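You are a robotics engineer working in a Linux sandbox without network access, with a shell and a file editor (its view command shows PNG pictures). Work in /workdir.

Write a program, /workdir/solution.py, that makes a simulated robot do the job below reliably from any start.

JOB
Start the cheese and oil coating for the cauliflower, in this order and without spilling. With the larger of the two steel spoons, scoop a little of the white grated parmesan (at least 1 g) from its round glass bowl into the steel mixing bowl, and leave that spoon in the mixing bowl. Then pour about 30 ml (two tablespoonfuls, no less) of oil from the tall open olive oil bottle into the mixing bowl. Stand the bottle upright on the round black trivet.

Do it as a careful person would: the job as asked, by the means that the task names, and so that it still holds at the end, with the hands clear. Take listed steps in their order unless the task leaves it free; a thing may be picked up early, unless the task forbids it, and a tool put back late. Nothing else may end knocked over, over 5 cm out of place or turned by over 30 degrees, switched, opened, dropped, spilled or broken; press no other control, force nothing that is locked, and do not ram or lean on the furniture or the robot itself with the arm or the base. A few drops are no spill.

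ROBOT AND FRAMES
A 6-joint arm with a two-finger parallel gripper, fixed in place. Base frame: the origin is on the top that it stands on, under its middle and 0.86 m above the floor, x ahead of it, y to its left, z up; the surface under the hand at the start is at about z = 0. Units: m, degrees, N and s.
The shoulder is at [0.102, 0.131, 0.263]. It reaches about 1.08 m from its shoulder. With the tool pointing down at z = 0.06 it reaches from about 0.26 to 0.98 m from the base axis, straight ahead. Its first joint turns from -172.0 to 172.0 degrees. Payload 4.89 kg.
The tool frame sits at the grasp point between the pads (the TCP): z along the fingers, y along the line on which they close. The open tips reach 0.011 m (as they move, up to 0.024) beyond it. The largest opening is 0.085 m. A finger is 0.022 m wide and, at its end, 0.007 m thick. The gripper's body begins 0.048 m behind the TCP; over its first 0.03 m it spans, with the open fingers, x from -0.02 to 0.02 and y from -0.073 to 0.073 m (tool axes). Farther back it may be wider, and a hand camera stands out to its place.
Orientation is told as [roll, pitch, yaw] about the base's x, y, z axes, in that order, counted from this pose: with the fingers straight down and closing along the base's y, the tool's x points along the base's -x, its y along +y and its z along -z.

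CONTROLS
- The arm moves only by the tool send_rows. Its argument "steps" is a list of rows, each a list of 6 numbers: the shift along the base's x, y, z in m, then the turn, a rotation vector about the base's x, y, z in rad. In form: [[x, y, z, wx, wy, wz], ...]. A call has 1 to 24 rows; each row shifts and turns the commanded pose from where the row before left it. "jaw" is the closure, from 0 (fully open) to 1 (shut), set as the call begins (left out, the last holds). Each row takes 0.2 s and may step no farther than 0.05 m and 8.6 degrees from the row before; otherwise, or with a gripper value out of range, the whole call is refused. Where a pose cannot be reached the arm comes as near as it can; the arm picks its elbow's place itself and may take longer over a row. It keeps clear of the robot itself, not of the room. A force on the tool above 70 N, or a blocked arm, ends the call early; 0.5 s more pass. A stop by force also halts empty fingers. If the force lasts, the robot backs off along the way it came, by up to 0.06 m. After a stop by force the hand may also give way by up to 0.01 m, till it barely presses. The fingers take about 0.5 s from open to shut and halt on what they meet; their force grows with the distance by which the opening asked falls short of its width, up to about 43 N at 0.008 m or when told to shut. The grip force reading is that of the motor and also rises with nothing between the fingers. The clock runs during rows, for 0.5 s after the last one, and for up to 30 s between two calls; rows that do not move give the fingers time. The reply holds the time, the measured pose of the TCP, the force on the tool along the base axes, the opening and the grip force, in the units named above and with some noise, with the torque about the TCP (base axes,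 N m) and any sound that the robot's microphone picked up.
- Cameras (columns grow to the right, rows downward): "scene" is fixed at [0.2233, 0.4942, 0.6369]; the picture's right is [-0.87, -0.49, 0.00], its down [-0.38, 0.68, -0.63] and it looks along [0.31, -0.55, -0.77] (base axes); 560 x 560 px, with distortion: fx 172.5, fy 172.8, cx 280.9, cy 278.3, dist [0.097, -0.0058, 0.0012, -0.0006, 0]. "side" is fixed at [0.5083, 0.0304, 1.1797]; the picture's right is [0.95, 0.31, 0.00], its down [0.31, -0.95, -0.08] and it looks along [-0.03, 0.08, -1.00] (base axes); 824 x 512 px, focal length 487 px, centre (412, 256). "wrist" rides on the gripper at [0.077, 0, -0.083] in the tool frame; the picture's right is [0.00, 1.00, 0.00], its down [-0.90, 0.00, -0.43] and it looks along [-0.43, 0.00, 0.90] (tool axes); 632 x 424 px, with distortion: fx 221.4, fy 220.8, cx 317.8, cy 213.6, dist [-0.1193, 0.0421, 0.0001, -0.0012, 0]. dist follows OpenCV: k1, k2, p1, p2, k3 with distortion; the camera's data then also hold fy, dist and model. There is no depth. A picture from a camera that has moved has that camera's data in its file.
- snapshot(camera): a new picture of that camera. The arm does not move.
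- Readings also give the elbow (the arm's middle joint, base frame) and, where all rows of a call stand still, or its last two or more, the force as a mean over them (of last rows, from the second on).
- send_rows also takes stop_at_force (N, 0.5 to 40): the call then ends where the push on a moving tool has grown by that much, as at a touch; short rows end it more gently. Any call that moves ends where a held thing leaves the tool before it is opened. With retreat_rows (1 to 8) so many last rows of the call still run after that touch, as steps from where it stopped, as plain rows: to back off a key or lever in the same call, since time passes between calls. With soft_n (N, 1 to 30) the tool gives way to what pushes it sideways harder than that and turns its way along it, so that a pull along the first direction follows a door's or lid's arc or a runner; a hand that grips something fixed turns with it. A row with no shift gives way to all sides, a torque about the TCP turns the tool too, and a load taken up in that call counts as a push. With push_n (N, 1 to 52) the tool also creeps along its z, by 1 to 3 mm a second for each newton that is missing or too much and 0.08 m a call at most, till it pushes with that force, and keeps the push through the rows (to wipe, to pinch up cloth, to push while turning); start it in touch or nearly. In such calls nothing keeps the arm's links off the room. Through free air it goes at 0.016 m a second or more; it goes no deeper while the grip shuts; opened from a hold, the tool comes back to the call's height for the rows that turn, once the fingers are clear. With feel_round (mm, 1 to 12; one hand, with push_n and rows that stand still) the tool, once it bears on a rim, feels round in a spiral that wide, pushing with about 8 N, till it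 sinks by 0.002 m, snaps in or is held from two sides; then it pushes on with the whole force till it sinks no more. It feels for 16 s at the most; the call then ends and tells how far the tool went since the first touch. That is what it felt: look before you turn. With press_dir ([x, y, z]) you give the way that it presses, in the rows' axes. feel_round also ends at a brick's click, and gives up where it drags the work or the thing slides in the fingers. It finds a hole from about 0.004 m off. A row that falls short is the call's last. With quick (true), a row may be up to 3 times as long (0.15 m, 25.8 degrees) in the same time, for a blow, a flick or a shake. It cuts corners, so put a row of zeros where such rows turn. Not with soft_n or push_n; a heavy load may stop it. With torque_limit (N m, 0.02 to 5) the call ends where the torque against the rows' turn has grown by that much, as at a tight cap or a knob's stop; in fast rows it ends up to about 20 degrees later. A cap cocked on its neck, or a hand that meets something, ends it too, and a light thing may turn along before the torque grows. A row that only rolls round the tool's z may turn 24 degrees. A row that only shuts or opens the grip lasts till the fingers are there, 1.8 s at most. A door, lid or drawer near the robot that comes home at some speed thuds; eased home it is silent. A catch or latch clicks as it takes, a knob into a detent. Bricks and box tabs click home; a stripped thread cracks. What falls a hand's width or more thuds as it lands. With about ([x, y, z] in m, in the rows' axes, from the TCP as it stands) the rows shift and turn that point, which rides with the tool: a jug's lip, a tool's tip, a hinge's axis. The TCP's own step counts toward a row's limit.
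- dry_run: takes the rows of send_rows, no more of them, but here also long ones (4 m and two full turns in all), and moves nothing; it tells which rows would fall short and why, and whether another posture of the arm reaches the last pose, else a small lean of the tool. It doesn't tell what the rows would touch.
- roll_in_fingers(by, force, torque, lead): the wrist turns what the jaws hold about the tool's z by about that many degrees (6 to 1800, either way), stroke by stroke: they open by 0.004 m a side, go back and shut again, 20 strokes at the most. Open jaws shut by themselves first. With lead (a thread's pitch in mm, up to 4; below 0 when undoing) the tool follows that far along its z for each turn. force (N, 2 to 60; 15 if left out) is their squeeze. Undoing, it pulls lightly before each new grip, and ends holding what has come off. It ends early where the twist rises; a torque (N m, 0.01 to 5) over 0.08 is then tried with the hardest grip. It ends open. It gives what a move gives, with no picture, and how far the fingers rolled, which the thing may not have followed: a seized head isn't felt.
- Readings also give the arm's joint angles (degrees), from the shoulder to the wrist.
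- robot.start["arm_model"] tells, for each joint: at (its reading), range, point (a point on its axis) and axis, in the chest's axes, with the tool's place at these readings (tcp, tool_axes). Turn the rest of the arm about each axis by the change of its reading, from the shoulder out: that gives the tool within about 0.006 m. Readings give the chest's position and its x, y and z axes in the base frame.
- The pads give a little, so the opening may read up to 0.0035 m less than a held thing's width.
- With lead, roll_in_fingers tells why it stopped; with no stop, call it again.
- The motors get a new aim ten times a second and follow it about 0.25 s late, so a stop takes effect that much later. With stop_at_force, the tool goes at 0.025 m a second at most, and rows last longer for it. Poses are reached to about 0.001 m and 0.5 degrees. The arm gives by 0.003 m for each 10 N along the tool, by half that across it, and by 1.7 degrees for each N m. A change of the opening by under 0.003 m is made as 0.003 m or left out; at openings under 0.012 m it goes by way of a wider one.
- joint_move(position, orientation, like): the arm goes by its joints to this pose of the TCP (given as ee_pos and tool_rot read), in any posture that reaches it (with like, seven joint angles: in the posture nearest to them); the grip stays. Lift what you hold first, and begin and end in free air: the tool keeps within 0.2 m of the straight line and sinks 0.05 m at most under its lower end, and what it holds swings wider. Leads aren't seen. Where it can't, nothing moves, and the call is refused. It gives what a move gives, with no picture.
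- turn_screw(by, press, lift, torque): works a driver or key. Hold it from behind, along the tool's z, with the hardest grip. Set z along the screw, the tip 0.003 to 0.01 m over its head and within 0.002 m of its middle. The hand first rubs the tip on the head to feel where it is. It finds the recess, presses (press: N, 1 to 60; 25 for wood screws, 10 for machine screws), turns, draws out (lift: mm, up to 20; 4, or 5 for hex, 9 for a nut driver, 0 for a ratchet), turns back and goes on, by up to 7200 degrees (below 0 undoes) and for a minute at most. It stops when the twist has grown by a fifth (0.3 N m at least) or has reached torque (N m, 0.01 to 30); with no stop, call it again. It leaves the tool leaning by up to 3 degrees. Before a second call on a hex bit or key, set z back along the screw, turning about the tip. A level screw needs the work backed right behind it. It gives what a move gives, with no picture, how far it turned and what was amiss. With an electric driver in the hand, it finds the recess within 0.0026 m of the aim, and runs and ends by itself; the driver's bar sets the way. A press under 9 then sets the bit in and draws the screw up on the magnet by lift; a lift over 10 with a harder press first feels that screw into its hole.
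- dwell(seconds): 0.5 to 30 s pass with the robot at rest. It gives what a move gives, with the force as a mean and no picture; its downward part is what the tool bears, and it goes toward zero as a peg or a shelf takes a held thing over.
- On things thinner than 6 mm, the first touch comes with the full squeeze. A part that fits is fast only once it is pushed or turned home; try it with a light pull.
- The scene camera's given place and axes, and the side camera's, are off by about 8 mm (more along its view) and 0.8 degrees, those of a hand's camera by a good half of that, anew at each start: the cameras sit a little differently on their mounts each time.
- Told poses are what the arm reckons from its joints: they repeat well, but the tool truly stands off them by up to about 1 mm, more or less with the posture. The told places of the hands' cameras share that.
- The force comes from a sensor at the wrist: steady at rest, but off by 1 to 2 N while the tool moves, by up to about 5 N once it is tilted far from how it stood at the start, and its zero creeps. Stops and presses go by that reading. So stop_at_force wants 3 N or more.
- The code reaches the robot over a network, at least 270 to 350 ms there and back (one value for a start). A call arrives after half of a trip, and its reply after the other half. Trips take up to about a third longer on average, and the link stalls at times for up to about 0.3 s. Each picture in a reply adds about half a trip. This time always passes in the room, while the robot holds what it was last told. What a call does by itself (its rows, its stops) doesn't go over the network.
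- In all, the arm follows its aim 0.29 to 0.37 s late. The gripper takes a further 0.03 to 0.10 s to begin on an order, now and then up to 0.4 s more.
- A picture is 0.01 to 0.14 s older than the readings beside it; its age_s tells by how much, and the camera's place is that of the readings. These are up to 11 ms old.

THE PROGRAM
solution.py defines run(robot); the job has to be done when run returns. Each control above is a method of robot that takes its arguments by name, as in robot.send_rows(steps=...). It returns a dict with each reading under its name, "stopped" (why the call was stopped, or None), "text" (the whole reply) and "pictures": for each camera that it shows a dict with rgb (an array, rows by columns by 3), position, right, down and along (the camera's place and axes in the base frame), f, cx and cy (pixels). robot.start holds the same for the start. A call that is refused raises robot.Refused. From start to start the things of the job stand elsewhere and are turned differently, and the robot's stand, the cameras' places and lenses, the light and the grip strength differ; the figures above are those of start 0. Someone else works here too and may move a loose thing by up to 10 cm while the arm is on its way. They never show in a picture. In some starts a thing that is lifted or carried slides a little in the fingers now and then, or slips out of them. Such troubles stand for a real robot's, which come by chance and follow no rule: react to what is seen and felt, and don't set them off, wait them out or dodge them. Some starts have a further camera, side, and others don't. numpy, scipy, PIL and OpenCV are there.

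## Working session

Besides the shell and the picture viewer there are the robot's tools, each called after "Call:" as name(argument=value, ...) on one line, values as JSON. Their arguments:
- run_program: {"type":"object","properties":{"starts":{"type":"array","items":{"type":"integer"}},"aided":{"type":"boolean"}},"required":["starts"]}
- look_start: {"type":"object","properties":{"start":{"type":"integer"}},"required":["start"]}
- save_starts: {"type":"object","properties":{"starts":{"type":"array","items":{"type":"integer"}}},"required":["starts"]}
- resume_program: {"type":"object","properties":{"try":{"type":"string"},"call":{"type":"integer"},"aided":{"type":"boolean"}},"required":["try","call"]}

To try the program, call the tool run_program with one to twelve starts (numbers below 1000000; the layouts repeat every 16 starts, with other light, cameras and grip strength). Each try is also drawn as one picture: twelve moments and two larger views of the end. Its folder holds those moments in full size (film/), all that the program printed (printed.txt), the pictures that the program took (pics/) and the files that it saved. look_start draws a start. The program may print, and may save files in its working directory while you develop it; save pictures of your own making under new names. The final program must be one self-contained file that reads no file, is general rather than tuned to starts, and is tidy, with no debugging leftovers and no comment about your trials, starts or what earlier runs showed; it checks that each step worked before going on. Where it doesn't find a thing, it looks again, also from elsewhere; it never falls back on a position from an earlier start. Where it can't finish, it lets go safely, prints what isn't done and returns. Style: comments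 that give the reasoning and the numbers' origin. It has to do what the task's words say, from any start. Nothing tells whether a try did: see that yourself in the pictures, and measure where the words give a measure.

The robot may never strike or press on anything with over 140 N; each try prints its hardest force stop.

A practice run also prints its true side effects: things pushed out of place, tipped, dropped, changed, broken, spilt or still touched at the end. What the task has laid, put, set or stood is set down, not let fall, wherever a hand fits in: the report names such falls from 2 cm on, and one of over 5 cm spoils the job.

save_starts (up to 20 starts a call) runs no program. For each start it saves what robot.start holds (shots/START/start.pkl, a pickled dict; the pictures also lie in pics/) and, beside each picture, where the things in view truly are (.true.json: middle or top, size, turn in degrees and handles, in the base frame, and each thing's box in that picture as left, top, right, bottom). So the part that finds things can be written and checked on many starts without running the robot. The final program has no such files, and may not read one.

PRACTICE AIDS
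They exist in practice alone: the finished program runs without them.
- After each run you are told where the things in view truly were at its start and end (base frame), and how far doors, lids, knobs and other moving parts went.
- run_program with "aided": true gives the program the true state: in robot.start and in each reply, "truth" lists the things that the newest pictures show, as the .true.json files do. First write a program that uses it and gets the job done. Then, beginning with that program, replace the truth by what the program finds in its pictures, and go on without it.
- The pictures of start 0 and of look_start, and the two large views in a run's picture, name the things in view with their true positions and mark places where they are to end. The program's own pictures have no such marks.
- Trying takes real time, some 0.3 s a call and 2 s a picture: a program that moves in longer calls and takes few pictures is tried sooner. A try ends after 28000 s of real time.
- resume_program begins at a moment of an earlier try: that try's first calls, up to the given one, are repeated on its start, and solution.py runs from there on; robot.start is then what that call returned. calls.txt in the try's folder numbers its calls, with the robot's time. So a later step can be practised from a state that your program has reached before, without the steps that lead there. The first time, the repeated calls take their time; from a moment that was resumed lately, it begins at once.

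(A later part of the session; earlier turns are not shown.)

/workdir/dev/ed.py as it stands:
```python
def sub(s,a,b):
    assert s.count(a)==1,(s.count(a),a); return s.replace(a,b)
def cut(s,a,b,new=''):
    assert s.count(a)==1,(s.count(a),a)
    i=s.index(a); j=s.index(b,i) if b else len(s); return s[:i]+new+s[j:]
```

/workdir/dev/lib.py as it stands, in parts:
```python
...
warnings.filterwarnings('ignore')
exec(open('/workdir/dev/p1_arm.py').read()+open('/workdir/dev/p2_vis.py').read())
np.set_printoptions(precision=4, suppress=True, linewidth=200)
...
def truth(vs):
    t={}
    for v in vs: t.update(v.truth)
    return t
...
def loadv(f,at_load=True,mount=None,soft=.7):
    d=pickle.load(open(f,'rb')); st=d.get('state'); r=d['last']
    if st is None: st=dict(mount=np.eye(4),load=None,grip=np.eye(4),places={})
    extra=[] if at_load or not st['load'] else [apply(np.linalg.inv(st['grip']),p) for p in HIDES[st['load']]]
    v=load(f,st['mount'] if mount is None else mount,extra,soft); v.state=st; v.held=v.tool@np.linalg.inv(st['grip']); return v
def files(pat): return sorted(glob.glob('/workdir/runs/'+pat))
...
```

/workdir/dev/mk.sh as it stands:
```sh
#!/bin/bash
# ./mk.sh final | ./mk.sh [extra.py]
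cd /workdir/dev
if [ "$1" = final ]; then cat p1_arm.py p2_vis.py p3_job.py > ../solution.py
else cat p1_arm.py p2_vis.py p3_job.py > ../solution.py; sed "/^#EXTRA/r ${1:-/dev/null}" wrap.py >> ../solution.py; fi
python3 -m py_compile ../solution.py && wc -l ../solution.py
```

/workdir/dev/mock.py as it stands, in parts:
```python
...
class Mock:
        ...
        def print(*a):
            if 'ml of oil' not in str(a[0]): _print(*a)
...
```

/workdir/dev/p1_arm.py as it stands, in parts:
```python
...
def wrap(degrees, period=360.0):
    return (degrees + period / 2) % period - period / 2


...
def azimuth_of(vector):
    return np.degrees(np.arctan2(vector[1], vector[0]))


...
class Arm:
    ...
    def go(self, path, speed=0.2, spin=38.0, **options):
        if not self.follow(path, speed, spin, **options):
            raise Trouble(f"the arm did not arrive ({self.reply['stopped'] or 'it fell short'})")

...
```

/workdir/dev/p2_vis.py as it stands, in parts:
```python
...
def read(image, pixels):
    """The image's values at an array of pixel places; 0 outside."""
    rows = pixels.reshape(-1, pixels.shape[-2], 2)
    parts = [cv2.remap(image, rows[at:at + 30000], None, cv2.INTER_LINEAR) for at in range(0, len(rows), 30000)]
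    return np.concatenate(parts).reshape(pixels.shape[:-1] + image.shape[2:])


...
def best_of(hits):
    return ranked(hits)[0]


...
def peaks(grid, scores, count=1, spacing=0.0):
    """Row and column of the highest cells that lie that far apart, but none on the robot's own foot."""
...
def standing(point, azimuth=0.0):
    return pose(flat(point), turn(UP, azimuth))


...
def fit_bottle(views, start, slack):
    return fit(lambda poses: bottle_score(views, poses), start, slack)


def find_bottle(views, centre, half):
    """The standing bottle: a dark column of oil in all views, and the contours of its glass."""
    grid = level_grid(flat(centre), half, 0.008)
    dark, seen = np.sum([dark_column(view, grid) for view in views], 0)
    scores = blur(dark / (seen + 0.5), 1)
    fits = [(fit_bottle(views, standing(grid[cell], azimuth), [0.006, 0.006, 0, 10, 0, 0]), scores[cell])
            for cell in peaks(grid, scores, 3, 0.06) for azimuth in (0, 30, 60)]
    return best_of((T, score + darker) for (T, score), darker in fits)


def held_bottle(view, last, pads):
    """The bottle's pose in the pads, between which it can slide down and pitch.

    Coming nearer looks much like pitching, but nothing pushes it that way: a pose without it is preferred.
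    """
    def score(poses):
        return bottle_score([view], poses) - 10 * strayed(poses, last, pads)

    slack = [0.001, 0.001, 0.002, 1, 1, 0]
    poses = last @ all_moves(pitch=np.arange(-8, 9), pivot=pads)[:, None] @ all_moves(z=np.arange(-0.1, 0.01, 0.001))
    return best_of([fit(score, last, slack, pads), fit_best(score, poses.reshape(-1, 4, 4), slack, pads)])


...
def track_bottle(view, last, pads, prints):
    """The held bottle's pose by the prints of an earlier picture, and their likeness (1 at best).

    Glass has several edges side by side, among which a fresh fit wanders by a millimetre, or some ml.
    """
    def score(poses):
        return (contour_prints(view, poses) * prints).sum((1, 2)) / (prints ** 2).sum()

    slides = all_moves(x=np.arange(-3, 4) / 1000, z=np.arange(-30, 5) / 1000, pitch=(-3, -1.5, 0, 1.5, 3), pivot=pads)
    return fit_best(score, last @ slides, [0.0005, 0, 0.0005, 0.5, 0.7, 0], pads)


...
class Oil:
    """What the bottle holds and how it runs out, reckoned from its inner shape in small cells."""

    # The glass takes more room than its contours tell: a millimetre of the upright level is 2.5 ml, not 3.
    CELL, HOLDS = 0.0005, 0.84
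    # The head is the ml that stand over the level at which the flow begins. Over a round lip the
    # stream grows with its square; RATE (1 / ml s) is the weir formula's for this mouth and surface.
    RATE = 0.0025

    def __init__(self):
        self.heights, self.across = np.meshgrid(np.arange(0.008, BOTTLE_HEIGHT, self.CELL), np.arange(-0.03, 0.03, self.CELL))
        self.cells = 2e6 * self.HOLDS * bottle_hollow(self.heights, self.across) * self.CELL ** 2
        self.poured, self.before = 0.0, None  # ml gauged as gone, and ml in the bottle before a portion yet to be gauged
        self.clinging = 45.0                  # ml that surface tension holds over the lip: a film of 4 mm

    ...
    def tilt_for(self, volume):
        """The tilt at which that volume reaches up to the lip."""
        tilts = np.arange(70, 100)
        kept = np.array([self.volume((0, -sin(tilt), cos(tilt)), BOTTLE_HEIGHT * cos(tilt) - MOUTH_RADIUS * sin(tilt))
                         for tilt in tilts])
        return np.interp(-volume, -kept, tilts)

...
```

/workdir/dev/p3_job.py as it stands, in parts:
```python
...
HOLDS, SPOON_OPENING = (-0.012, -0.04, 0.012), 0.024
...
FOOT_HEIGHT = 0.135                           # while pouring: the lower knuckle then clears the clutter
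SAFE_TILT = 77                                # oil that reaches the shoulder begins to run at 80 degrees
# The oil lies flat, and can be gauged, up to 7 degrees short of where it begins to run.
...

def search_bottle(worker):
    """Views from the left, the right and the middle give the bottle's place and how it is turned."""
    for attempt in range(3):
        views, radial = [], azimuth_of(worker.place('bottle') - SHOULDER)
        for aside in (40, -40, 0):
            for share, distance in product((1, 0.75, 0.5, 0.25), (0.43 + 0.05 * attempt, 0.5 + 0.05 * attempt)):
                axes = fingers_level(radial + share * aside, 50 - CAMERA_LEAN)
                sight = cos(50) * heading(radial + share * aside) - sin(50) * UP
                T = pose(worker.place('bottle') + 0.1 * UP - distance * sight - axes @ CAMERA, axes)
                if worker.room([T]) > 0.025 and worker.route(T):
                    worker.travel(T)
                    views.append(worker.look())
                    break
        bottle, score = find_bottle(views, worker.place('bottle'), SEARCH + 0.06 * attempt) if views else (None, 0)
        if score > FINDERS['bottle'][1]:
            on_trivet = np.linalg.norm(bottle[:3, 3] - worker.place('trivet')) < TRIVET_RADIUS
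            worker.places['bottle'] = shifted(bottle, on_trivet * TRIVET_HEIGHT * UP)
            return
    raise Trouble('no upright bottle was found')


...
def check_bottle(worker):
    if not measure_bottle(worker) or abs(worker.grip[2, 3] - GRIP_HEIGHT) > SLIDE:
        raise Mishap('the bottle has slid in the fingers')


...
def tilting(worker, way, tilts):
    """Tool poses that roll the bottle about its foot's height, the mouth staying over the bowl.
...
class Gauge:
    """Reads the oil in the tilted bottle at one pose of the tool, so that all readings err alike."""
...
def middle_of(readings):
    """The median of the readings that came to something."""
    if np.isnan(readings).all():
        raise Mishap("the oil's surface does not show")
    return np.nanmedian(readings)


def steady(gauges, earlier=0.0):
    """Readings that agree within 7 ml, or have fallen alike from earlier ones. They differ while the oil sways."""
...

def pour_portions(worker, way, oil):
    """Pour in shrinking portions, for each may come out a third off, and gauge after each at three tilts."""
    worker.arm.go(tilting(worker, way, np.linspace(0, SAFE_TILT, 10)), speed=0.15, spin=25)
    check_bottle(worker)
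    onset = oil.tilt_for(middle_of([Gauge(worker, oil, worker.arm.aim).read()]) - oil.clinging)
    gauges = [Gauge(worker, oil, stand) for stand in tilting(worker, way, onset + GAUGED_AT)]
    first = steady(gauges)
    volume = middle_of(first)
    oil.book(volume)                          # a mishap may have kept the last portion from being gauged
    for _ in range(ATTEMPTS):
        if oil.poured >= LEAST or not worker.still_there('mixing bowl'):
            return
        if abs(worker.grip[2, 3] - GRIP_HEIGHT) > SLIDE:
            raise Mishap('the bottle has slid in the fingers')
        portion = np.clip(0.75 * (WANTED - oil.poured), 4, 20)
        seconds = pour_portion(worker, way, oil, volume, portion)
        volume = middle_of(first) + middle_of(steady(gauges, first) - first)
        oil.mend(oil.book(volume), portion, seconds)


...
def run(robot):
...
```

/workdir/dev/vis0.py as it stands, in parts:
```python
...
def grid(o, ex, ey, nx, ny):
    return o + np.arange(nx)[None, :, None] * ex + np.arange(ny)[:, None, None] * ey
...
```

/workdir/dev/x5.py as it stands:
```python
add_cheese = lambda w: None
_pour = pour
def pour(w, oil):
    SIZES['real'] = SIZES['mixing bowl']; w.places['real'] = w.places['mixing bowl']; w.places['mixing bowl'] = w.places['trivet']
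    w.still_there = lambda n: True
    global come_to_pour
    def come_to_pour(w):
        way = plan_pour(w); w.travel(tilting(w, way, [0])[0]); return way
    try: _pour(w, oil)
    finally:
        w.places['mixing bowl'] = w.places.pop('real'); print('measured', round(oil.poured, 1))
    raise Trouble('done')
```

```bash
cd /workdir/dev; cp p2_vis.py p2_vis_v5.py; cp p3_job.py p3_job_v5.py; cat > e6a.py <<'E'
from ed import *
s=open('p2_vis.py').read()
s=sub(s,'''    fits = [(fit_bottle(views, standing(grid[cell], azimuth), [0.006, 0.006, 0, 10, 0, 0]), scores[cell])
            for cell in peaks(grid, scores, 3, 0.06) for azimuth in (0, 30, 60)]
    return best_of((T, score + darker) for (T, score), darker in fits)
''','''    fits = [(fit_bottle(views, standing(grid[cell], azimuth), [0.006, 0.006, 0, 10, 0, 0]), scores[cell])
            for cell in peaks(grid, scores, 3, 0.06) for azimuth in (0, 30, 60)]
    rough, score = best_of((T, score + darker) for (T, score), darker in fits)
    # Turned to either side it looks equally wide, so with its place known all turns are tried afresh.
    return best_of(fit_bottle(views, standing(rough[:3, 3], azimuth), [0.002, 0.002, 0, 5, 0, 0])
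                   for azimuth in range(0, 90, 15))[0], score
''')
s=sub(s,'''    Coming nearer looks much like pitching, but nothing pushes it that way: a pose without it is preferred.
''','''    Coming nearer looks much like pitching, but nothing pushes it that way: a pose without it is preferred.
    The pads keep it square, and its turn about its own axis hardly shows, so that is left as it is.
''')
s=sub(s,"slack = [0.001, 0.001, 0.002, 1, 1, 0]","slack = [0.001, 0.001, 0.002, 0, 1, 0]")
s=sub(s,"[0.0005, 0, 0.0005, 0.5, 0.7, 0], pads)","[0.0005, 0.0003, 0.0005, 0, 0.7, 0], pads)")
open('p2_vis.py','w').write(s)
E
PYTHONPATH=. python3 e6a.py; cat > t61.py <<'E'
from lib import *
import itertools
errs=[]
for d in files('02[01]_start*')+files('019_start*'):
    fs=sorted(glob.glob(d+'/v*search_bottle*'))
    if len(fs)%3: print(d,len(fs)); fs=fs[:len(fs)//3*3] if len(fs)>3 else fs
    for k in range(0,len(fs),3):
        vs=[loadv(f) for f in fs[k:k+3]]
        t=truth(vs).get('olive oil bottle')
        if not t: continue
        c=np.array(t['centre']); t0=time.time()
        T,s=find_bottle(vs,vs[-1].state['places']['bottle'][:3,3]*[1,1,0],.13)
        e=wrap(azimuth_of(T[:3,0])-t['yaw'],90); errs.append(e)
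        print('%s:%.0f/%.2f'%(d[-3:],e,s),end=' ',flush=True)
print(np.abs(errs).max(), np.std(errs), time.time()-t0)
E
python3 t61.py
```

```text
256:-2/1.03 258:-2/0.95 259:-4/0.87 260:-1/0.91 260:-1/0.91 261:-5/0.93 262:1/0.89 263:1/1.02 263:-4/0.66 264:2/1.06 265:2/0.95 266:-0/0.85 267:1/1.06 268:-0/0.85 269:5/0.87 270:-3/1.02 271:2/0.93 272:0/0.96 273:-1/0.94 274:1/0.95 275:-3/0.93 276:-5/0.89 277:3/0.94 278:3/0.92 278:1/0.80 278:0/0.84 278:5/0.95 279:-1/0.99 244:-2/0.88 245:-5/0.92 246:-0/0.89 247:-1/0.99 247:1/0.99 247:2/0.98 247:1/0.99 247:-2/0.99 247:-2/0.99 247:-1/0.99 247:-1/1.00 248:1/1.01 249:-1/0.98 250:-1/0.87 251:-0/1.05 252:-1/0.81 252:-2/0.81 253:5/0.87 253:3/0.88 254:-2/1.02 255:1/0.90 5.457916809373984 2.452910947668917 3.462268114089966
```

```bash
cd /workdir/dev; cat > e6b.py <<'E'
from ed import *
s=open('p2_vis.py').read()
s=sub(s,"a millimetre of the upright level is 2.5 ml, not 3.\n    CELL, HOLDS = 0.0005, 0.84","a millimetre of the upright level is 2.7 ml, not 3.\n    CELL, HOLDS = 0.0005, 0.9")
s=sub(s,"self.clinging = 45.0 ","self.clinging = 50.0 ")
open('p2_vis.py','w').write(s)
s=open('p3_job.py').read()
s=cut(s,"SAFE_TILT = 77 ","\n\n\ndef search_bottle",'''EARLIEST_ONSET = 82                           # the tilt at which oil that reaches the shoulder begins to run
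# The oil lies flat, and can be gauged, up to 7 degrees short of where it begins to run.
GAUGED_AT = np.array([-10, -9, -8])
WANTED, LEAST = 37.0, 34.0                    # ml: 30, and a margin for the gauge's error of 2 to 3 ml''')
s=cut(s,"def pour_portions(","    volume = middle_of(first)\n    oil.book",'''def first_readings(worker, way, oil):
    """Gauges at three tilts that suit the fill, and their readings. The tilts are found from below."""
    onset = EARLIEST_ONSET
    worker.arm.go(tilting(worker, way, np.linspace(0, onset + GAUGED_AT[0], 10)), speed=0.15, spin=25)
    check_bottle(worker)
    for _ in range(3):
        gauges = [Gauge(worker, oil, stand) for stand in tilting(worker, way, onset + GAUGED_AT)]
        readings, assumed = steady(gauges), onset
        if np.isnan(readings).all():          # the line of a low fill still lies behind the label
            onset += 2
        else:
            onset = oil.tilt_for(middle_of(readings) - oil.clinging)
        if abs(onset - assumed) < 1:
            break
    return gauges, readings


def pour_portions(worker, way, oil):
    """Pour in shrinking portions, for each may come out a third off, and gauge after each."""
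    gauges, first = first_readings(worker, way, oil)
''')
open('p3_job.py','w').write(s)
E
cat ed.py; PYTHONPATH=. python3 e6b.py; sed -n '/^def pour_portion(/,/^def pour(/p' p3_job.py; sed -n '/^FOOT_HEIGHT/,/^def search_bottle/p' p3_job.py; grep -n SAFE_TILT *.py | grep -v _v | head
```

```text
def sub(s,a,b):
    assert s.count(a)==1,(s.count(a),a); return s.replace(a,b)
def cut(s,a,b,new=''):
    assert s.count(a)==1,(s.count(a),a)
    i=s.index(a); j=s.index(b,i) if b else len(s); return s[:i]+new+s[j:]
def pour_portion(worker, way, oil, volume, portion):
    """One call times the flow exactly. Returns its seconds: 0.1 for each ml, and 0.8 while tilting in and out."""
    still = round(portion / 2)
    seconds = 0.2 * still + 0.8
    top = oil.tilt_for(volume - oil.clinging - oil.head_for(portion, seconds))
    short = [7.5, 5, 2.5, 0.8, 0] + [0] * still + [0.8, 2.5, 5, 8.5, 12, 14]
    oil.before = volume
    if not worker.arm.send(tilting(worker, way, top - np.array(short))):
        raise Trouble('the arm did not follow the pour')
    worker.arm.rest(3.0)                      # for the oil to calm down
    return seconds


def first_readings(worker, way, oil):
    """Gauges at three tilts that suit the fill, and their readings. The tilts are found from below."""
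    onset = EARLIEST_ONSET
    worker.arm.go(tilting(worker, way, np.linspace(0, onset + GAUGED_AT[0], 10)), speed=0.15, spin=25)
    check_bottle(worker)
    for _ in range(3):
        gauges = [Gauge(worker, oil, stand) for stand in tilting(worker, way, onset + GAUGED_AT)]
        readings, assumed = steady(gauges), onset
        if np.isnan(readings).all():          # the line of a low fill still lies behind the label
            onset += 2
        else:
            onset = oil.tilt_for(middle_of(readings) - oil.clinging)
        if abs(onset - assumed) < 1:
            break
    return gauges, readings


def pour_portions(worker, way, oil):
    """Pour in shrinking portions, for each may come out a third off, and gauge after each."""
    gauges, first = first_readings(worker, way, oil)
    volume = middle_of(first)
    oil.book(volume)                          # a mishap may have kept the last portion from being gauged
    for _ in range(ATTEMPTS):
        if oil.poured >= LEAST or not worker.still_there('mixing bowl'):
            return
        if abs(worker.grip[2, 3] - GRIP_HEIGHT) > SLIDE:
            raise Mishap('the bottle has slid in the fingers')
        portion = np.clip(0.75 * (WANTED - oil.poured), 4, 20)
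        seconds = pour_portion(worker, way, oil, volume, portion)
        volume = middle_of(first) + middle_of(steady(gauges, first) - first)
        oil.mend(oil.book(volume), portion, seconds)


def pour(worker, oil):
FOOT_HEIGHT = 0.135                           # while pouring: the lower knuckle then clears the clutter
EARLIEST_ONSET = 82                           # the tilt at which oil that reaches the shoulder begins to run
# The oil lies flat, and can be gauged, up to 7 degrees short of where it begins to run.
GAUGED_AT = np.array([-10, -9, -8])
WANTED, LEAST = 37.0, 34.0                    # ml: 30, and a margin for the gauge's error of 2 to 3 ml


def search_bottle(worker):
e6b.py:7:s=cut(s,"SAFE_TILT = 77 ","\n\n\ndef search_bottle",'''EARLIEST_ONSET = 82                           # the tilt at which oil that reaches the shoulder begins to run
```

```bash
cd /workdir/dev; ./mk.sh x5.py
```

```text
1871 ../solution.py
```

Call:
run_program(starts=[280,281,282,283,284,285,286,287,288,289,290,291], aided=true)

```text
start 280: the program ran to its end; ended at 200 s after 108 calls; force stops 0; side effects: spilled 35 ml or g; something was spilt; picture: runs/022_start280/film.png
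truly, at the start (base frame, m): spoon middle [0.885, -0.063, 0.009], turned 45.0 degrees; parmesan bowl middle [0.495, 0.321, 0.022], turned 180.0 degrees; small mixing bowl middle [0.664, -0.049, 0.039], turned 127.0 degrees; olive oil bottle middle [1.035, -0.063, 0.144], turned -114.0 degrees; trivet middle [0.948, 0.185, 0.009], turned -179.0 degrees
truly, at the end (base frame, m): spoon middle [0.885, -0.063, 0.009], turned 45.0 degrees; parmesan bowl middle [0.495, 0.321, 0.022], turned 180.0 degrees; small mixing bowl middle [0.664, -0.049, 0.039], turned 127.0 degrees; olive oil bottle middle [1.036, -0.063, 0.144], turned -113.0 degrees; trivet middle [0.948, 0.185, 0.009], turned -179.0 degrees; seasoning dish middle [0.768, 0.182, 0.012], turned -1.0 degrees; lid middle [1.16, 0.0, 0.01], turned 0.0 degrees; teaspoon middle [1.13, 0.175, 0.007], turned 4.0 degrees; pepper dish middle [0.648, 0.188, 0.012], turned 0.0 degrees; garlic dish middle [0.887, 0.376, 0.012], turned -3.0 degrees; glass oil cup middle [0.751, 0.378, 0.022], turned 0.0 degrees; salt dish middle [0.54, 0.19, 0.012], turned -1.0 degrees
measured 35.4
Stopped: done. Not done: cheese into the bowl, spoon left in the bowl, oil into the bowl, bottle on the trivet.

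start 281: the program ran to its end; ended at 208 s after 111 calls; force stops 0; side effects: spilled 38 ml or g; something was spilt; picture: runs/022_start281/film.png
truly, at the start (base frame, m): spoon middle [0.648, -0.491, 0.009], turned -65.0 degrees; parmesan bowl middle [0.624, -0.003, 0.022], turned -45.0 degrees; small mixing bowl middle [0.468, -0.371, 0.039], turned 25.0 degrees; olive oil bottle middle [0.729, -0.735, 0.144], turned -122.0 degrees; trivet middle [0.849, -0.438, 0.009], turned -45.0 degrees
truly, at the end (base frame, m): spoon middle [0.648, -0.491, 0.009], turned -65.0 degrees; parmesan bowl middle [0.624, -0.003, 0.022], turned -45.0 degrees; small mixing bowl middle [0.468, -0.371, 0.039], turned 25.0 degrees; olive oil bottle middle [0.727, -0.733, 0.144], turned -122.0 degrees; trivet middle [0.849, -0.438, 0.009], turned -45.0 degrees; lid middle [0.82, -0.75, 0.01], turned -45.0 degrees; seasoning dish middle [0.672, -0.344, 0.012], turned -46.0 degrees; teaspoon middle [0.923, -0.605, 0.007], turned -41.0 degrees; pepper dish middle [0.591, -0.255, 0.012], turned -45.0 degrees
measured 35.7
Stopped: done. Not done: cheese into the bowl, spoon left in the bowl, oil into the bowl, bottle on the trivet.

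start 282: the program ran to its end; ended at 208 s after 115 calls; force stops 0; side effects: spilled 36 ml or g; something was spilt; picture: runs/022_start282/film.png
truly, at the start (base frame, m): spoon middle [0.451, -0.52, 0.009], turned 20.0 degrees; parmesan bowl middle [0.377, 0.103, 0.022], turned -45.0 degrees; small mixing bowl middle [0.216, -0.286, 0.039], turned 167.0 degrees; olive oil bottle middle [0.637, -0.677, 0.144], turned 61.0 degrees; trivet middle [0.601, -0.332, 0.009], turned -45.0 degrees; seasoning dish middle [0.424, -0.238, 0.012], turned -46.0 degrees; pepper dish middle [0.344, -0.149, 0.012], turned -45.0 degrees
truly, at the end (base frame, m): spoon middle [0.451, -0.52, 0.009], turned 20.0 degrees; parmesan bowl middle [0.377, 0.103, 0.022], turned -45.0 degrees; small mixing bowl middle [0.216, -0.286, 0.039], turned 167.0 degrees; olive oil bottle middle [0.632, -0.675, 0.144], turned 60.0 degrees; trivet middle [0.601, -0.332, 0.009], turned -45.0 degrees; lid middle [0.573, -0.643, 0.01], turned -45.0 degrees; teaspoon middle [0.675, -0.498, 0.007], turned -41.0 degrees; whisk middle [0.845, -0.519, 0.023], turned 47.0 degrees; seasoning dish middle [0.424, -0.238, 0.012], turned -46.0 degrees; pastry brush middle [0.888, -0.576, 0.006], turned 43.0 degrees
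truly, parts that move: dial turns from 0 (shut) to 355 (open) degrees: 0 at the start, 0 to 0 on the way, 0 at the end
measured 35.3
Stopped: done. Not done: cheese into the bowl, spoon left in the bowl, oil into the bowl, bottle on the trivet.

start 283: the program ran to its end; ended at 218 s after 115 calls; force stops 0; side effects: spilled 38 ml or g; something was spilt; picture: runs/022_start283/film.png
truly, at the start (base frame, m): spoon middle [0.639, -0.529, 0.009], turned -123.0 degrees; parmesan bowl middle [0.66, -0.038, 0.022], turned -45.0 degrees; small mixing bowl middle [0.51, -0.398, 0.039], turned 73.0 degrees; olive oil bottle middle [0.727, -0.789, 0.144], turned -28.0 degrees; trivet middle [0.884, -0.473, 0.009], turned -45.0 degrees
truly, at the end (base frame, m): spoon middle [0.639, -0.529, 0.009], turned -123.0 degrees; parmesan bowl middle [0.66, -0.038, 0.022], turned -45.0 degrees; small mixing bowl middle [0.51, -0.398, 0.039], turned 73.0 degrees; olive oil bottle middle [0.744, -0.805, 0.144], turned -43.0 degrees; trivet middle [0.884, -0.473, 0.009], turned -45.0 degrees; lid middle [0.856, -0.785, 0.01], turned -45.0 degrees; seasoning dish middle [0.707, -0.379, 0.012], turned -46.0 degrees; teaspoon middle [0.958, -0.64, 0.007], turned -41.0 degrees; pepper dish middle [0.627, -0.29, 0.012], turned -45.0 degrees
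measured 37.0
Stopped: done. Not done: cheese into the bowl, spoon left in the bowl, oil into the bowl, bottle on the trivet.

start 284: the program ran to its end; ended at 191 s after 102 calls; force stops 0; side effects: spilled 37 ml or g; something was spilt; picture: runs/022_start284/film.png
truly, at the start (base frame, m): spoon middle [0.68, 0.001, 0.009], turned -23.0 degrees; parmesan bowl middle [0.188, 0.353, 0.022], turned 1.0 degrees; small mixing bowl middle [0.391, -0.103, 0.039], turned 122.0 degrees; olive oil bottle middle [0.852, 0.194, 0.144], turned -104.0 degrees; trivet middle [0.66, 0.19, 0.009], turned 0.0 degrees; seasoning dish middle [0.468, 0.132, 0.012], turned -1.0 degrees
truly, at the end (base frame, m): spoon middle [0.68, 0.001, 0.009], turned -23.0 degrees; parmesan bowl middle [0.188, 0.353, 0.022], turned 1.0 degrees; small mixing bowl middle [0.391, -0.103, 0.039], turned 122.0 degrees; olive oil bottle middle [0.852, 0.195, 0.144], turned -103.0 degrees; trivet middle [0.66, 0.19, 0.009], turned 0.0 degrees; teaspoon middle [0.83, 0.125, 0.007], turned 4.0 degrees; garlic dish middle [0.587, 0.326, 0.012], turned -3.0 degrees; whisk middle [0.965, 0.23, 0.023], turned 92.0 degrees; seasoning dish middle [0.468, 0.132, 0.012], turned -1.0 degrees; glass oil cup middle [0.451, 0.328, 0.022], turned 0.0 degrees; lid middle [0.86, -0.05, 0.01], turned 0.0 degrees; pastry brush middle [1.035, 0.22, 0.006], turned 88.0 degrees; potted succulent middle [0.716, 0.598, 0.071], turned 0.0 degrees; pepper dish middle [0.348, 0.138, 0.012], turned 0.0 degrees; wooden spoon middle [1.105, 0.22, 0.008], turned 91.0 degrees; baking dish middle [0.975, 0.515, 0.028], turned 3.0 degrees
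measured 36.6
Stopped: done. Not done: cheese into the bowl, spoon left in the bowl, oil into the bowl, bottle on the trivet.

start 285: the program ran to its end; ended at 172 s after 95 calls; force stops 0; side effects: spilled 32 ml or g; something was spilt; picture: runs/022_start285/film.png
truly, at the start (base frame, m): spoon middle [0.357, -0.52, 0.009], turned -136.0 degrees; parmesan bowl middle [0.386, 0.109, 0.022], turned -42.0 degrees; small mixing bowl middle [0.208, -0.311, 0.039], turned 166.0 degrees; olive oil bottle middle [0.751, -0.423, 0.144], turned -43.0 degrees; trivet middle [0.521, -0.364, 0.009], turned 49.0 degrees
truly, at the end (base frame, m): spoon middle [0.357, -0.52, 0.009], turned -136.0 degrees; parmesan bowl middle [0.386, 0.109, 0.022], turned -42.0 degrees; small mixing bowl middle [0.208, -0.311, 0.039], turned 166.0 degrees; olive oil bottle middle [0.748, -0.421, 0.144], turned -41.0 degrees; trivet middle [0.521, -0.364, 0.009], turned 49.0 degrees; garlic dish middle [0.645, -0.184, 0.012], turned -47.0 degrees; teaspoon middle [0.675, -0.498, 0.007], turned -41.0 degrees; seasoning dish middle [0.424, -0.238, 0.012], turned -46.0 degrees; glass oil cup middle [0.551, -0.086, 0.022], turned -45.0 degrees; whisk middle [0.845, -0.519, 0.023], turned 47.0 degrees; lid middle [0.573, -0.643, 0.01], turned -45.0 degrees; pastry brush middle [0.888, -0.576, 0.006], turned 43.0 degrees; pepper dish middle [0.344, -0.149, 0.012], turned -45.0 degrees; potted succulent middle [0.929, -0.083, 0.071], turned -45.0 degrees; butter pat middle [0.472, -0.002, 0.016]; butter bowl middle [0.459, 0.008, 0.021], turned -45.0 degrees
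truly, parts that move: dial turns from 0 (shut) to 355 (open) degrees: 0 at the start, 0 to 0 on the way, 0 at the end
measured 34.3
Stopped: done. Not done: cheese into the bowl, spoon left in the bowl, oil into the bowl, bottle on the trivet.

start 286: the program ran to its end; ended at 221 s after 115 calls; force stops 0; side effects: spilled 41 ml or g; something was spilt; picture: runs/022_start286/film.png
truly, at the start (base frame, m): spoon middle [0.688, -0.581, 0.009], turned 139.0 degrees; parmesan bowl middle [0.695, -0.073, 0.022], turned -45.0 degrees; small mixing bowl middle [0.458, -0.516, 0.039], turned -142.0 degrees; olive oil bottle middle [0.719, -0.798, 0.144], turned 115.0 degrees; trivet middle [0.919, -0.509, 0.009], turned -45.0 degrees
truly, at the end (base frame, m): spoon middle [0.688, -0.581, 0.009], turned 139.0 degrees; parmesan bowl middle [0.695, -0.073, 0.022], turned -45.0 degrees; small mixing bowl middle [0.458, -0.516, 0.039], turned -142.0 degrees; olive oil bottle middle [0.719, -0.799, 0.144], turned 122.0 degrees; trivet middle [0.919, -0.509, 0.009], turned -45.0 degrees; seasoning dish middle [0.743, -0.415, 0.012], turned -46.0 degrees; lid middle [0.891, -0.82, 0.01], turned -45.0 degrees; pepper dish middle [0.662, -0.325, 0.012], turned -45.0 degrees; teaspoon middle [0.994, -0.675, 0.007], turned -41.0 degrees
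measured 38.9
Stopped: done. Not done: cheese into the bowl, spoon left in the bowl, oil into the bowl, bottle on the trivet.

start 287: the program ran to its end; ended at 195 s after 102 calls; force stops 0; side effects: spilled 38 ml or g; something was spilt; picture: runs/022_start287/film.png
truly, at the start (base frame, m): spoon middle [0.603, 0.026, 0.009], turned 27.0 degrees; parmesan bowl middle [0.193, 0.34, 0.022], turned 0.0 degrees; small mixing bowl middle [0.386, -0.054, 0.039], turned -1.0 degrees; olive oil bottle middle [0.863, 0.039, 0.144], turned 17.0 degrees; trivet middle [0.66, 0.19, 0.009], turned 0.0 degrees
truly, at the end (base frame, m): spoon middle [0.603, 0.026, 0.009], turned 27.0 degrees; parmesan bowl middle [0.193, 0.34, 0.022], turned 0.0 degrees; small mixing bowl middle [0.386, -0.054, 0.039], turned -1.0 degrees; olive oil bottle middle [0.862, 0.036, 0.144], turned 16.0 degrees; trivet middle [0.66, 0.19, 0.009], turned 0.0 degrees; lid middle [0.86, -0.05, 0.01], turned 0.0 degrees; teaspoon middle [0.83, 0.125, 0.007], turned 4.0 degrees; seasoning dish middle [0.468, 0.132, 0.012], turned -1.0 degrees; whisk middle [0.965, 0.23, 0.023], turned 92.0 degrees; garlic dish middle [0.587, 0.326, 0.012], turned -3.0 degrees; pastry brush middle [1.035, 0.22, 0.006], turned 88.0 degrees; pepper dish middle [0.348, 0.138, 0.012], turned 0.0 degrees
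measured 38.7
Stopped: done. Not done: cheese into the bowl, spoon left in the bowl, oil into the bowl, bottle on the trivet.

start 288: the program ran to its end; ended at 197 s after 102 calls; force stops 0; side effects: spilled 37 ml or g; something was spilt; picture: runs/022_start288/film.png
truly, at the start (base frame, m): spoon middle [0.63, -0.067, 0.009], turned -167.0 degrees; parmesan bowl middle [0.193, 0.34, 0.022], turned 0.0 degrees; small mixing bowl middle [0.411, -0.087, 0.039], turned -88.0 degrees; olive oil bottle middle [0.868, -0.128, 0.144], turned -15.0 degrees; trivet middle [0.65, 0.171, 0.009], turned -89.0 degrees; glass oil cup middle [0.451, 0.328, 0.022], turned 0.0 degrees; butter pat middle [0.335, 0.332, 0.016]; butter bowl middle [0.319, 0.33, 0.021], turned 0.0 degrees; butter pat middle [0.311, 0.354, 0.022]; butter pat middle [0.307, 0.319, 0.011]; pepper dish middle [0.348, 0.138, 0.012], turned 0.0 degrees; seasoning dish middle [0.468, 0.132, 0.012], turned -1.0 degrees; garlic dish middle [0.587, 0.326, 0.012], turned -3.0 degrees; salt dish middle [0.24, 0.14, 0.012], turned -1.0 degrees; oven glove middle [0.239, 0.571, 0.014], turned 2.0 degrees
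truly, at the end (base frame, m): spoon middle [0.63, -0.067, 0.009], turned -167.0 degrees; parmesan bowl middle [0.193, 0.34, 0.022], turned 0.0 degrees; small mixing bowl middle [0.411, -0.087, 0.039], turned -88.0 degrees; olive oil bottle middle [0.864, -0.127, 0.144], turned -15.0 degrees; trivet middle [0.65, 0.171, 0.009], turned -89.0 degrees; lid middle [0.86, -0.05, 0.01], turned 0.0 degrees; teaspoon middle [0.83, 0.125, 0.007], turned 4.0 degrees; seasoning dish middle [0.468, 0.132, 0.012], turned -1.0 degrees; whisk middle [0.965, 0.23, 0.023], turned 92.0 degrees
measured 36.3
Stopped: done. Not done: cheese into the bowl, spoon left in the bowl, oil into the bowl, bottle on the trivet.

start 289: the program ran to its end; ended at 179 s after 96 calls; force stops 0; side effects: spilled 35 ml or g; something was spilt; picture: runs/022_start289/film.png
truly, at the start (base frame, m): spoon middle [0.375, -0.484, 0.009], turned -54.0 degrees; parmesan bowl middle [0.377, 0.103, 0.022], turned -45.0 degrees; small mixing bowl middle [0.21, -0.305, 0.039], turned -33.0 degrees; olive oil bottle middle [0.658, -0.671, 0.144], turned -125.0 degrees; trivet middle [0.532, -0.329, 0.009], turned -46.0 degrees; seasoning dish middle [0.424, -0.238, 0.012], turned -46.0 degrees; glass oil cup middle [0.551, -0.087, 0.022], turned -45.0 degrees; garlic dish middle [0.645, -0.184, 0.012], turned -48.0 degrees
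truly, at the end (base frame, m): spoon middle [0.375, -0.484, 0.009], turned -54.0 degrees; parmesan bowl middle [0.377, 0.103, 0.022], turned -45.0 degrees; small mixing bowl middle [0.21, -0.305, 0.039], turned -33.0 degrees; olive oil bottle middle [0.66, -0.671, 0.144], turned -124.0 degrees; trivet middle [0.532, -0.329, 0.009], turned -46.0 degrees; lid middle [0.573, -0.643, 0.01], turned -45.0 degrees; teaspoon middle [0.675, -0.499, 0.007], turned -41.0 degrees; whisk middle [0.845, -0.52, 0.023], turned 47.0 degrees; pastry brush middle [0.887, -0.576, 0.006], turned 43.0 degrees; wooden spoon middle [0.937, -0.626, 0.008], turned 46.0 degrees
truly, parts that move: dial turns from 0 (shut) to 355 (open) degrees: 0 at the start, 0 to 0 on the way, 0 at the end
measured 34.6
Stopped: done. Not done: cheese into the bowl, spoon left in the bowl, oil into the bowl, bottle on the trivet.

start 290: the program ran to its end; ended at 179 s after 94 calls; force stops 0; side effects: spilled 33 ml or g; something was spilt; picture: runs/022_start290/film.png
truly, at the start (base frame, m): spoon middle [0.544, -0.626, 0.009], turned -9.0 degrees; parmesan bowl middle [0.624, -0.003, 0.022], turned -45.0 degrees; small mixing bowl middle [0.457, -0.372, 0.039], turned 106.0 degrees; olive oil bottle middle [0.781, -0.69, 0.144], turned 121.0 degrees; trivet middle [0.779, -0.429, 0.009], turned 46.0 degrees; cauliflower middle [0.51, 0.092, 0.052], turned -45.0 degrees; salt dish middle [0.517, -0.177, 0.012], turned -46.0 degrees; butter pat middle [0.69, -0.097, 0.011]; butter bowl middle [0.706, -0.098, 0.021], turned -45.0 degrees; butter pat middle [0.718, -0.075, 0.022]; pepper dish middle [0.591, -0.255, 0.012], turned -45.0 degrees; butter pat middle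 [0.72, -0.108, 0.016]
truly, at the end (base frame, m): spoon middle [0.544, -0.626, 0.009], turned -9.0 degrees; parmesan bowl middle [0.624, -0.003, 0.022], turned -45.0 degrees; small mixing bowl middle [0.457, -0.372, 0.039], turned 106.0 degrees; olive oil bottle middle [0.783, -0.692, 0.144], turned 120.0 degrees; trivet middle [0.779, -0.429, 0.009], turned 46.0 degrees; lid middle [0.821, -0.749, 0.01], turned -45.0 degrees; seasoning dish middle [0.672, -0.344, 0.012], turned -46.0 degrees; teaspoon middle [0.923, -0.604, 0.007], turned -41.0 degrees; pepper dish middle [0.591, -0.255, 0.012], turned -45.0 degrees; garlic dish middle [0.893, -0.29, 0.012], turned -47.0 degrees; whisk middle [1.093, -0.625, 0.023], turned 47.0 degrees; glass oil cup middle [0.799, -0.192, 0.022], turned -45.0 degrees
measured 34.9
Stopped: done. Not done: cheese into the bowl, spoon left in the bowl, oil into the bowl, bottle on the trivet.

start 291: the program ran to its end; ended at 172 s after 94 calls; force stops 0; side effects: spilled 34 ml or g; something was spilt; picture: runs/022_start291/film.png
truly, at the start (base frame, m): spoon middle [0.908, -0.067, 0.009], turned -124.0 degrees; parmesan bowl middle [0.493, 0.39, 0.022], turned 0.0 degrees; small mixing bowl middle [0.658, -0.027, 0.039], turned -74.0 degrees; olive oil bottle middle [1.06, 0.032, 0.144], turned 116.0 degrees; trivet middle [0.916, 0.211, 0.009], turned -99.0 degrees
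truly, at the end (base frame, m): spoon middle [0.908, -0.067, 0.009], turned -124.0 degrees; parmesan bowl middle [0.493, 0.39, 0.022], turned 0.0 degrees; small mixing bowl middle [0.658, -0.027, 0.039], turned -74.0 degrees; olive oil bottle middle [1.058, 0.031, 0.144], turned 116.0 degrees; trivet middle [0.916, 0.211, 0.009], turned -99.0 degrees; lid middle [1.16, 0.0, 0.01], turned 0.0 degrees; seasoning dish middle [0.768, 0.182, 0.012], turned -1.0 degrees; teaspoon middle [1.13, 0.175, 0.007], turned 4.0 degrees; pepper dish middle [0.648, 0.188, 0.012], turned 0.0 degrees; garlic dish middle [0.887, 0.376, 0.012], turned -3.0 degrees
measured 34.6
Stopped: done. Not done: cheese into the bowl, spoon left in the bowl, oil into the bowl, bottle on the trivet.
```

```bash
cd /workdir/dev; for s in 280 281 282 283 284 285 286 287 288 289 290 291; do echo -n "== $s "; grep -E "VOLUME|PORTION" ../runs/022_start$s/log.txt | awk '{ if ($1=="VOLUME") printf "%.0f ", $2; else printf "[P %s/%s] ", $3,$5 }'; echo; done; ./mk.sh
```

```text
== 280 369 369 368 370 367 368 319 349 350 353 349 350 [P 17.9/20.0] 337 334 336 [P 14.9/14.3] 334 332 333 [P 2.6/4.0] 
== 281 416 418 417 416 419 419 403 406 406 [P 13.2/20.0] 390 394 393 [P 12.4/17.8] 382 385 386 [P 8.2/8.5] 379 384 384 [P 1.9/4.0] 
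== 282 397 399 400 399 398 396 387 384 375 376 385 384 387 384 384 [P 12.8/20.0] 368 365 365 [P 18.6/18.2] 365 361 361 [P 3.9/4.2] 
== 283 393 396 395 396 397 396 384 385 385 [P 11.6/20.0] 368 368 367 [P 17.4/19.1] 360 365 362 [P 4.7/6.0] 358 363 359 [P 3.4/4.0] 
== 284 337 336 335 337 334 336 320 316 314 [P 18.1/20.0] 308 304 303 [P 11.9/14.2] 301 301 297 [P 6.6/5.2] 
== 285 398 397 398 397 398 399 374 375 376 [P 23.3/20.0] 363 364 365 [P 11.0/10.3] 
== 286 413 412 414 414 412 411 397 393 393 [P 18.1/20.0] 384 380 380 [P 13.2/14.2] 379 378 377 [P 2.7/4.3] 375 373 372 [P 5.0/4.0] 
== 287 402 401 401 401 402 400 381 382 382 [P 19.9/20.0] 367 369 366 [P 13.9/12.8] 362 364 361 [P 4.9/4.0] 
== 288 394 395 396 395 397 397 379 382 382 [P 15.9/20.0] 362 364 365 [P 17.1/15.8] 359 361 361 [P 3.3/4.0] 
== 289 438 439 441 422 423 425 [P 15.8/20.0] 409 410 413 [P 12.5/15.9] 403 404 406 [P 6.3/6.5] 
== 290 328 331 329 334 331 332 314 314 313 [P 19.2/20.0] 299 298 296 [P 15.8/13.4] 
== 291 315 312 311 313 312 310 287 286 287 [P 26.0/20.0] 278 276 278 [P 8.6/8.3] 
1859 ../solution.py
```

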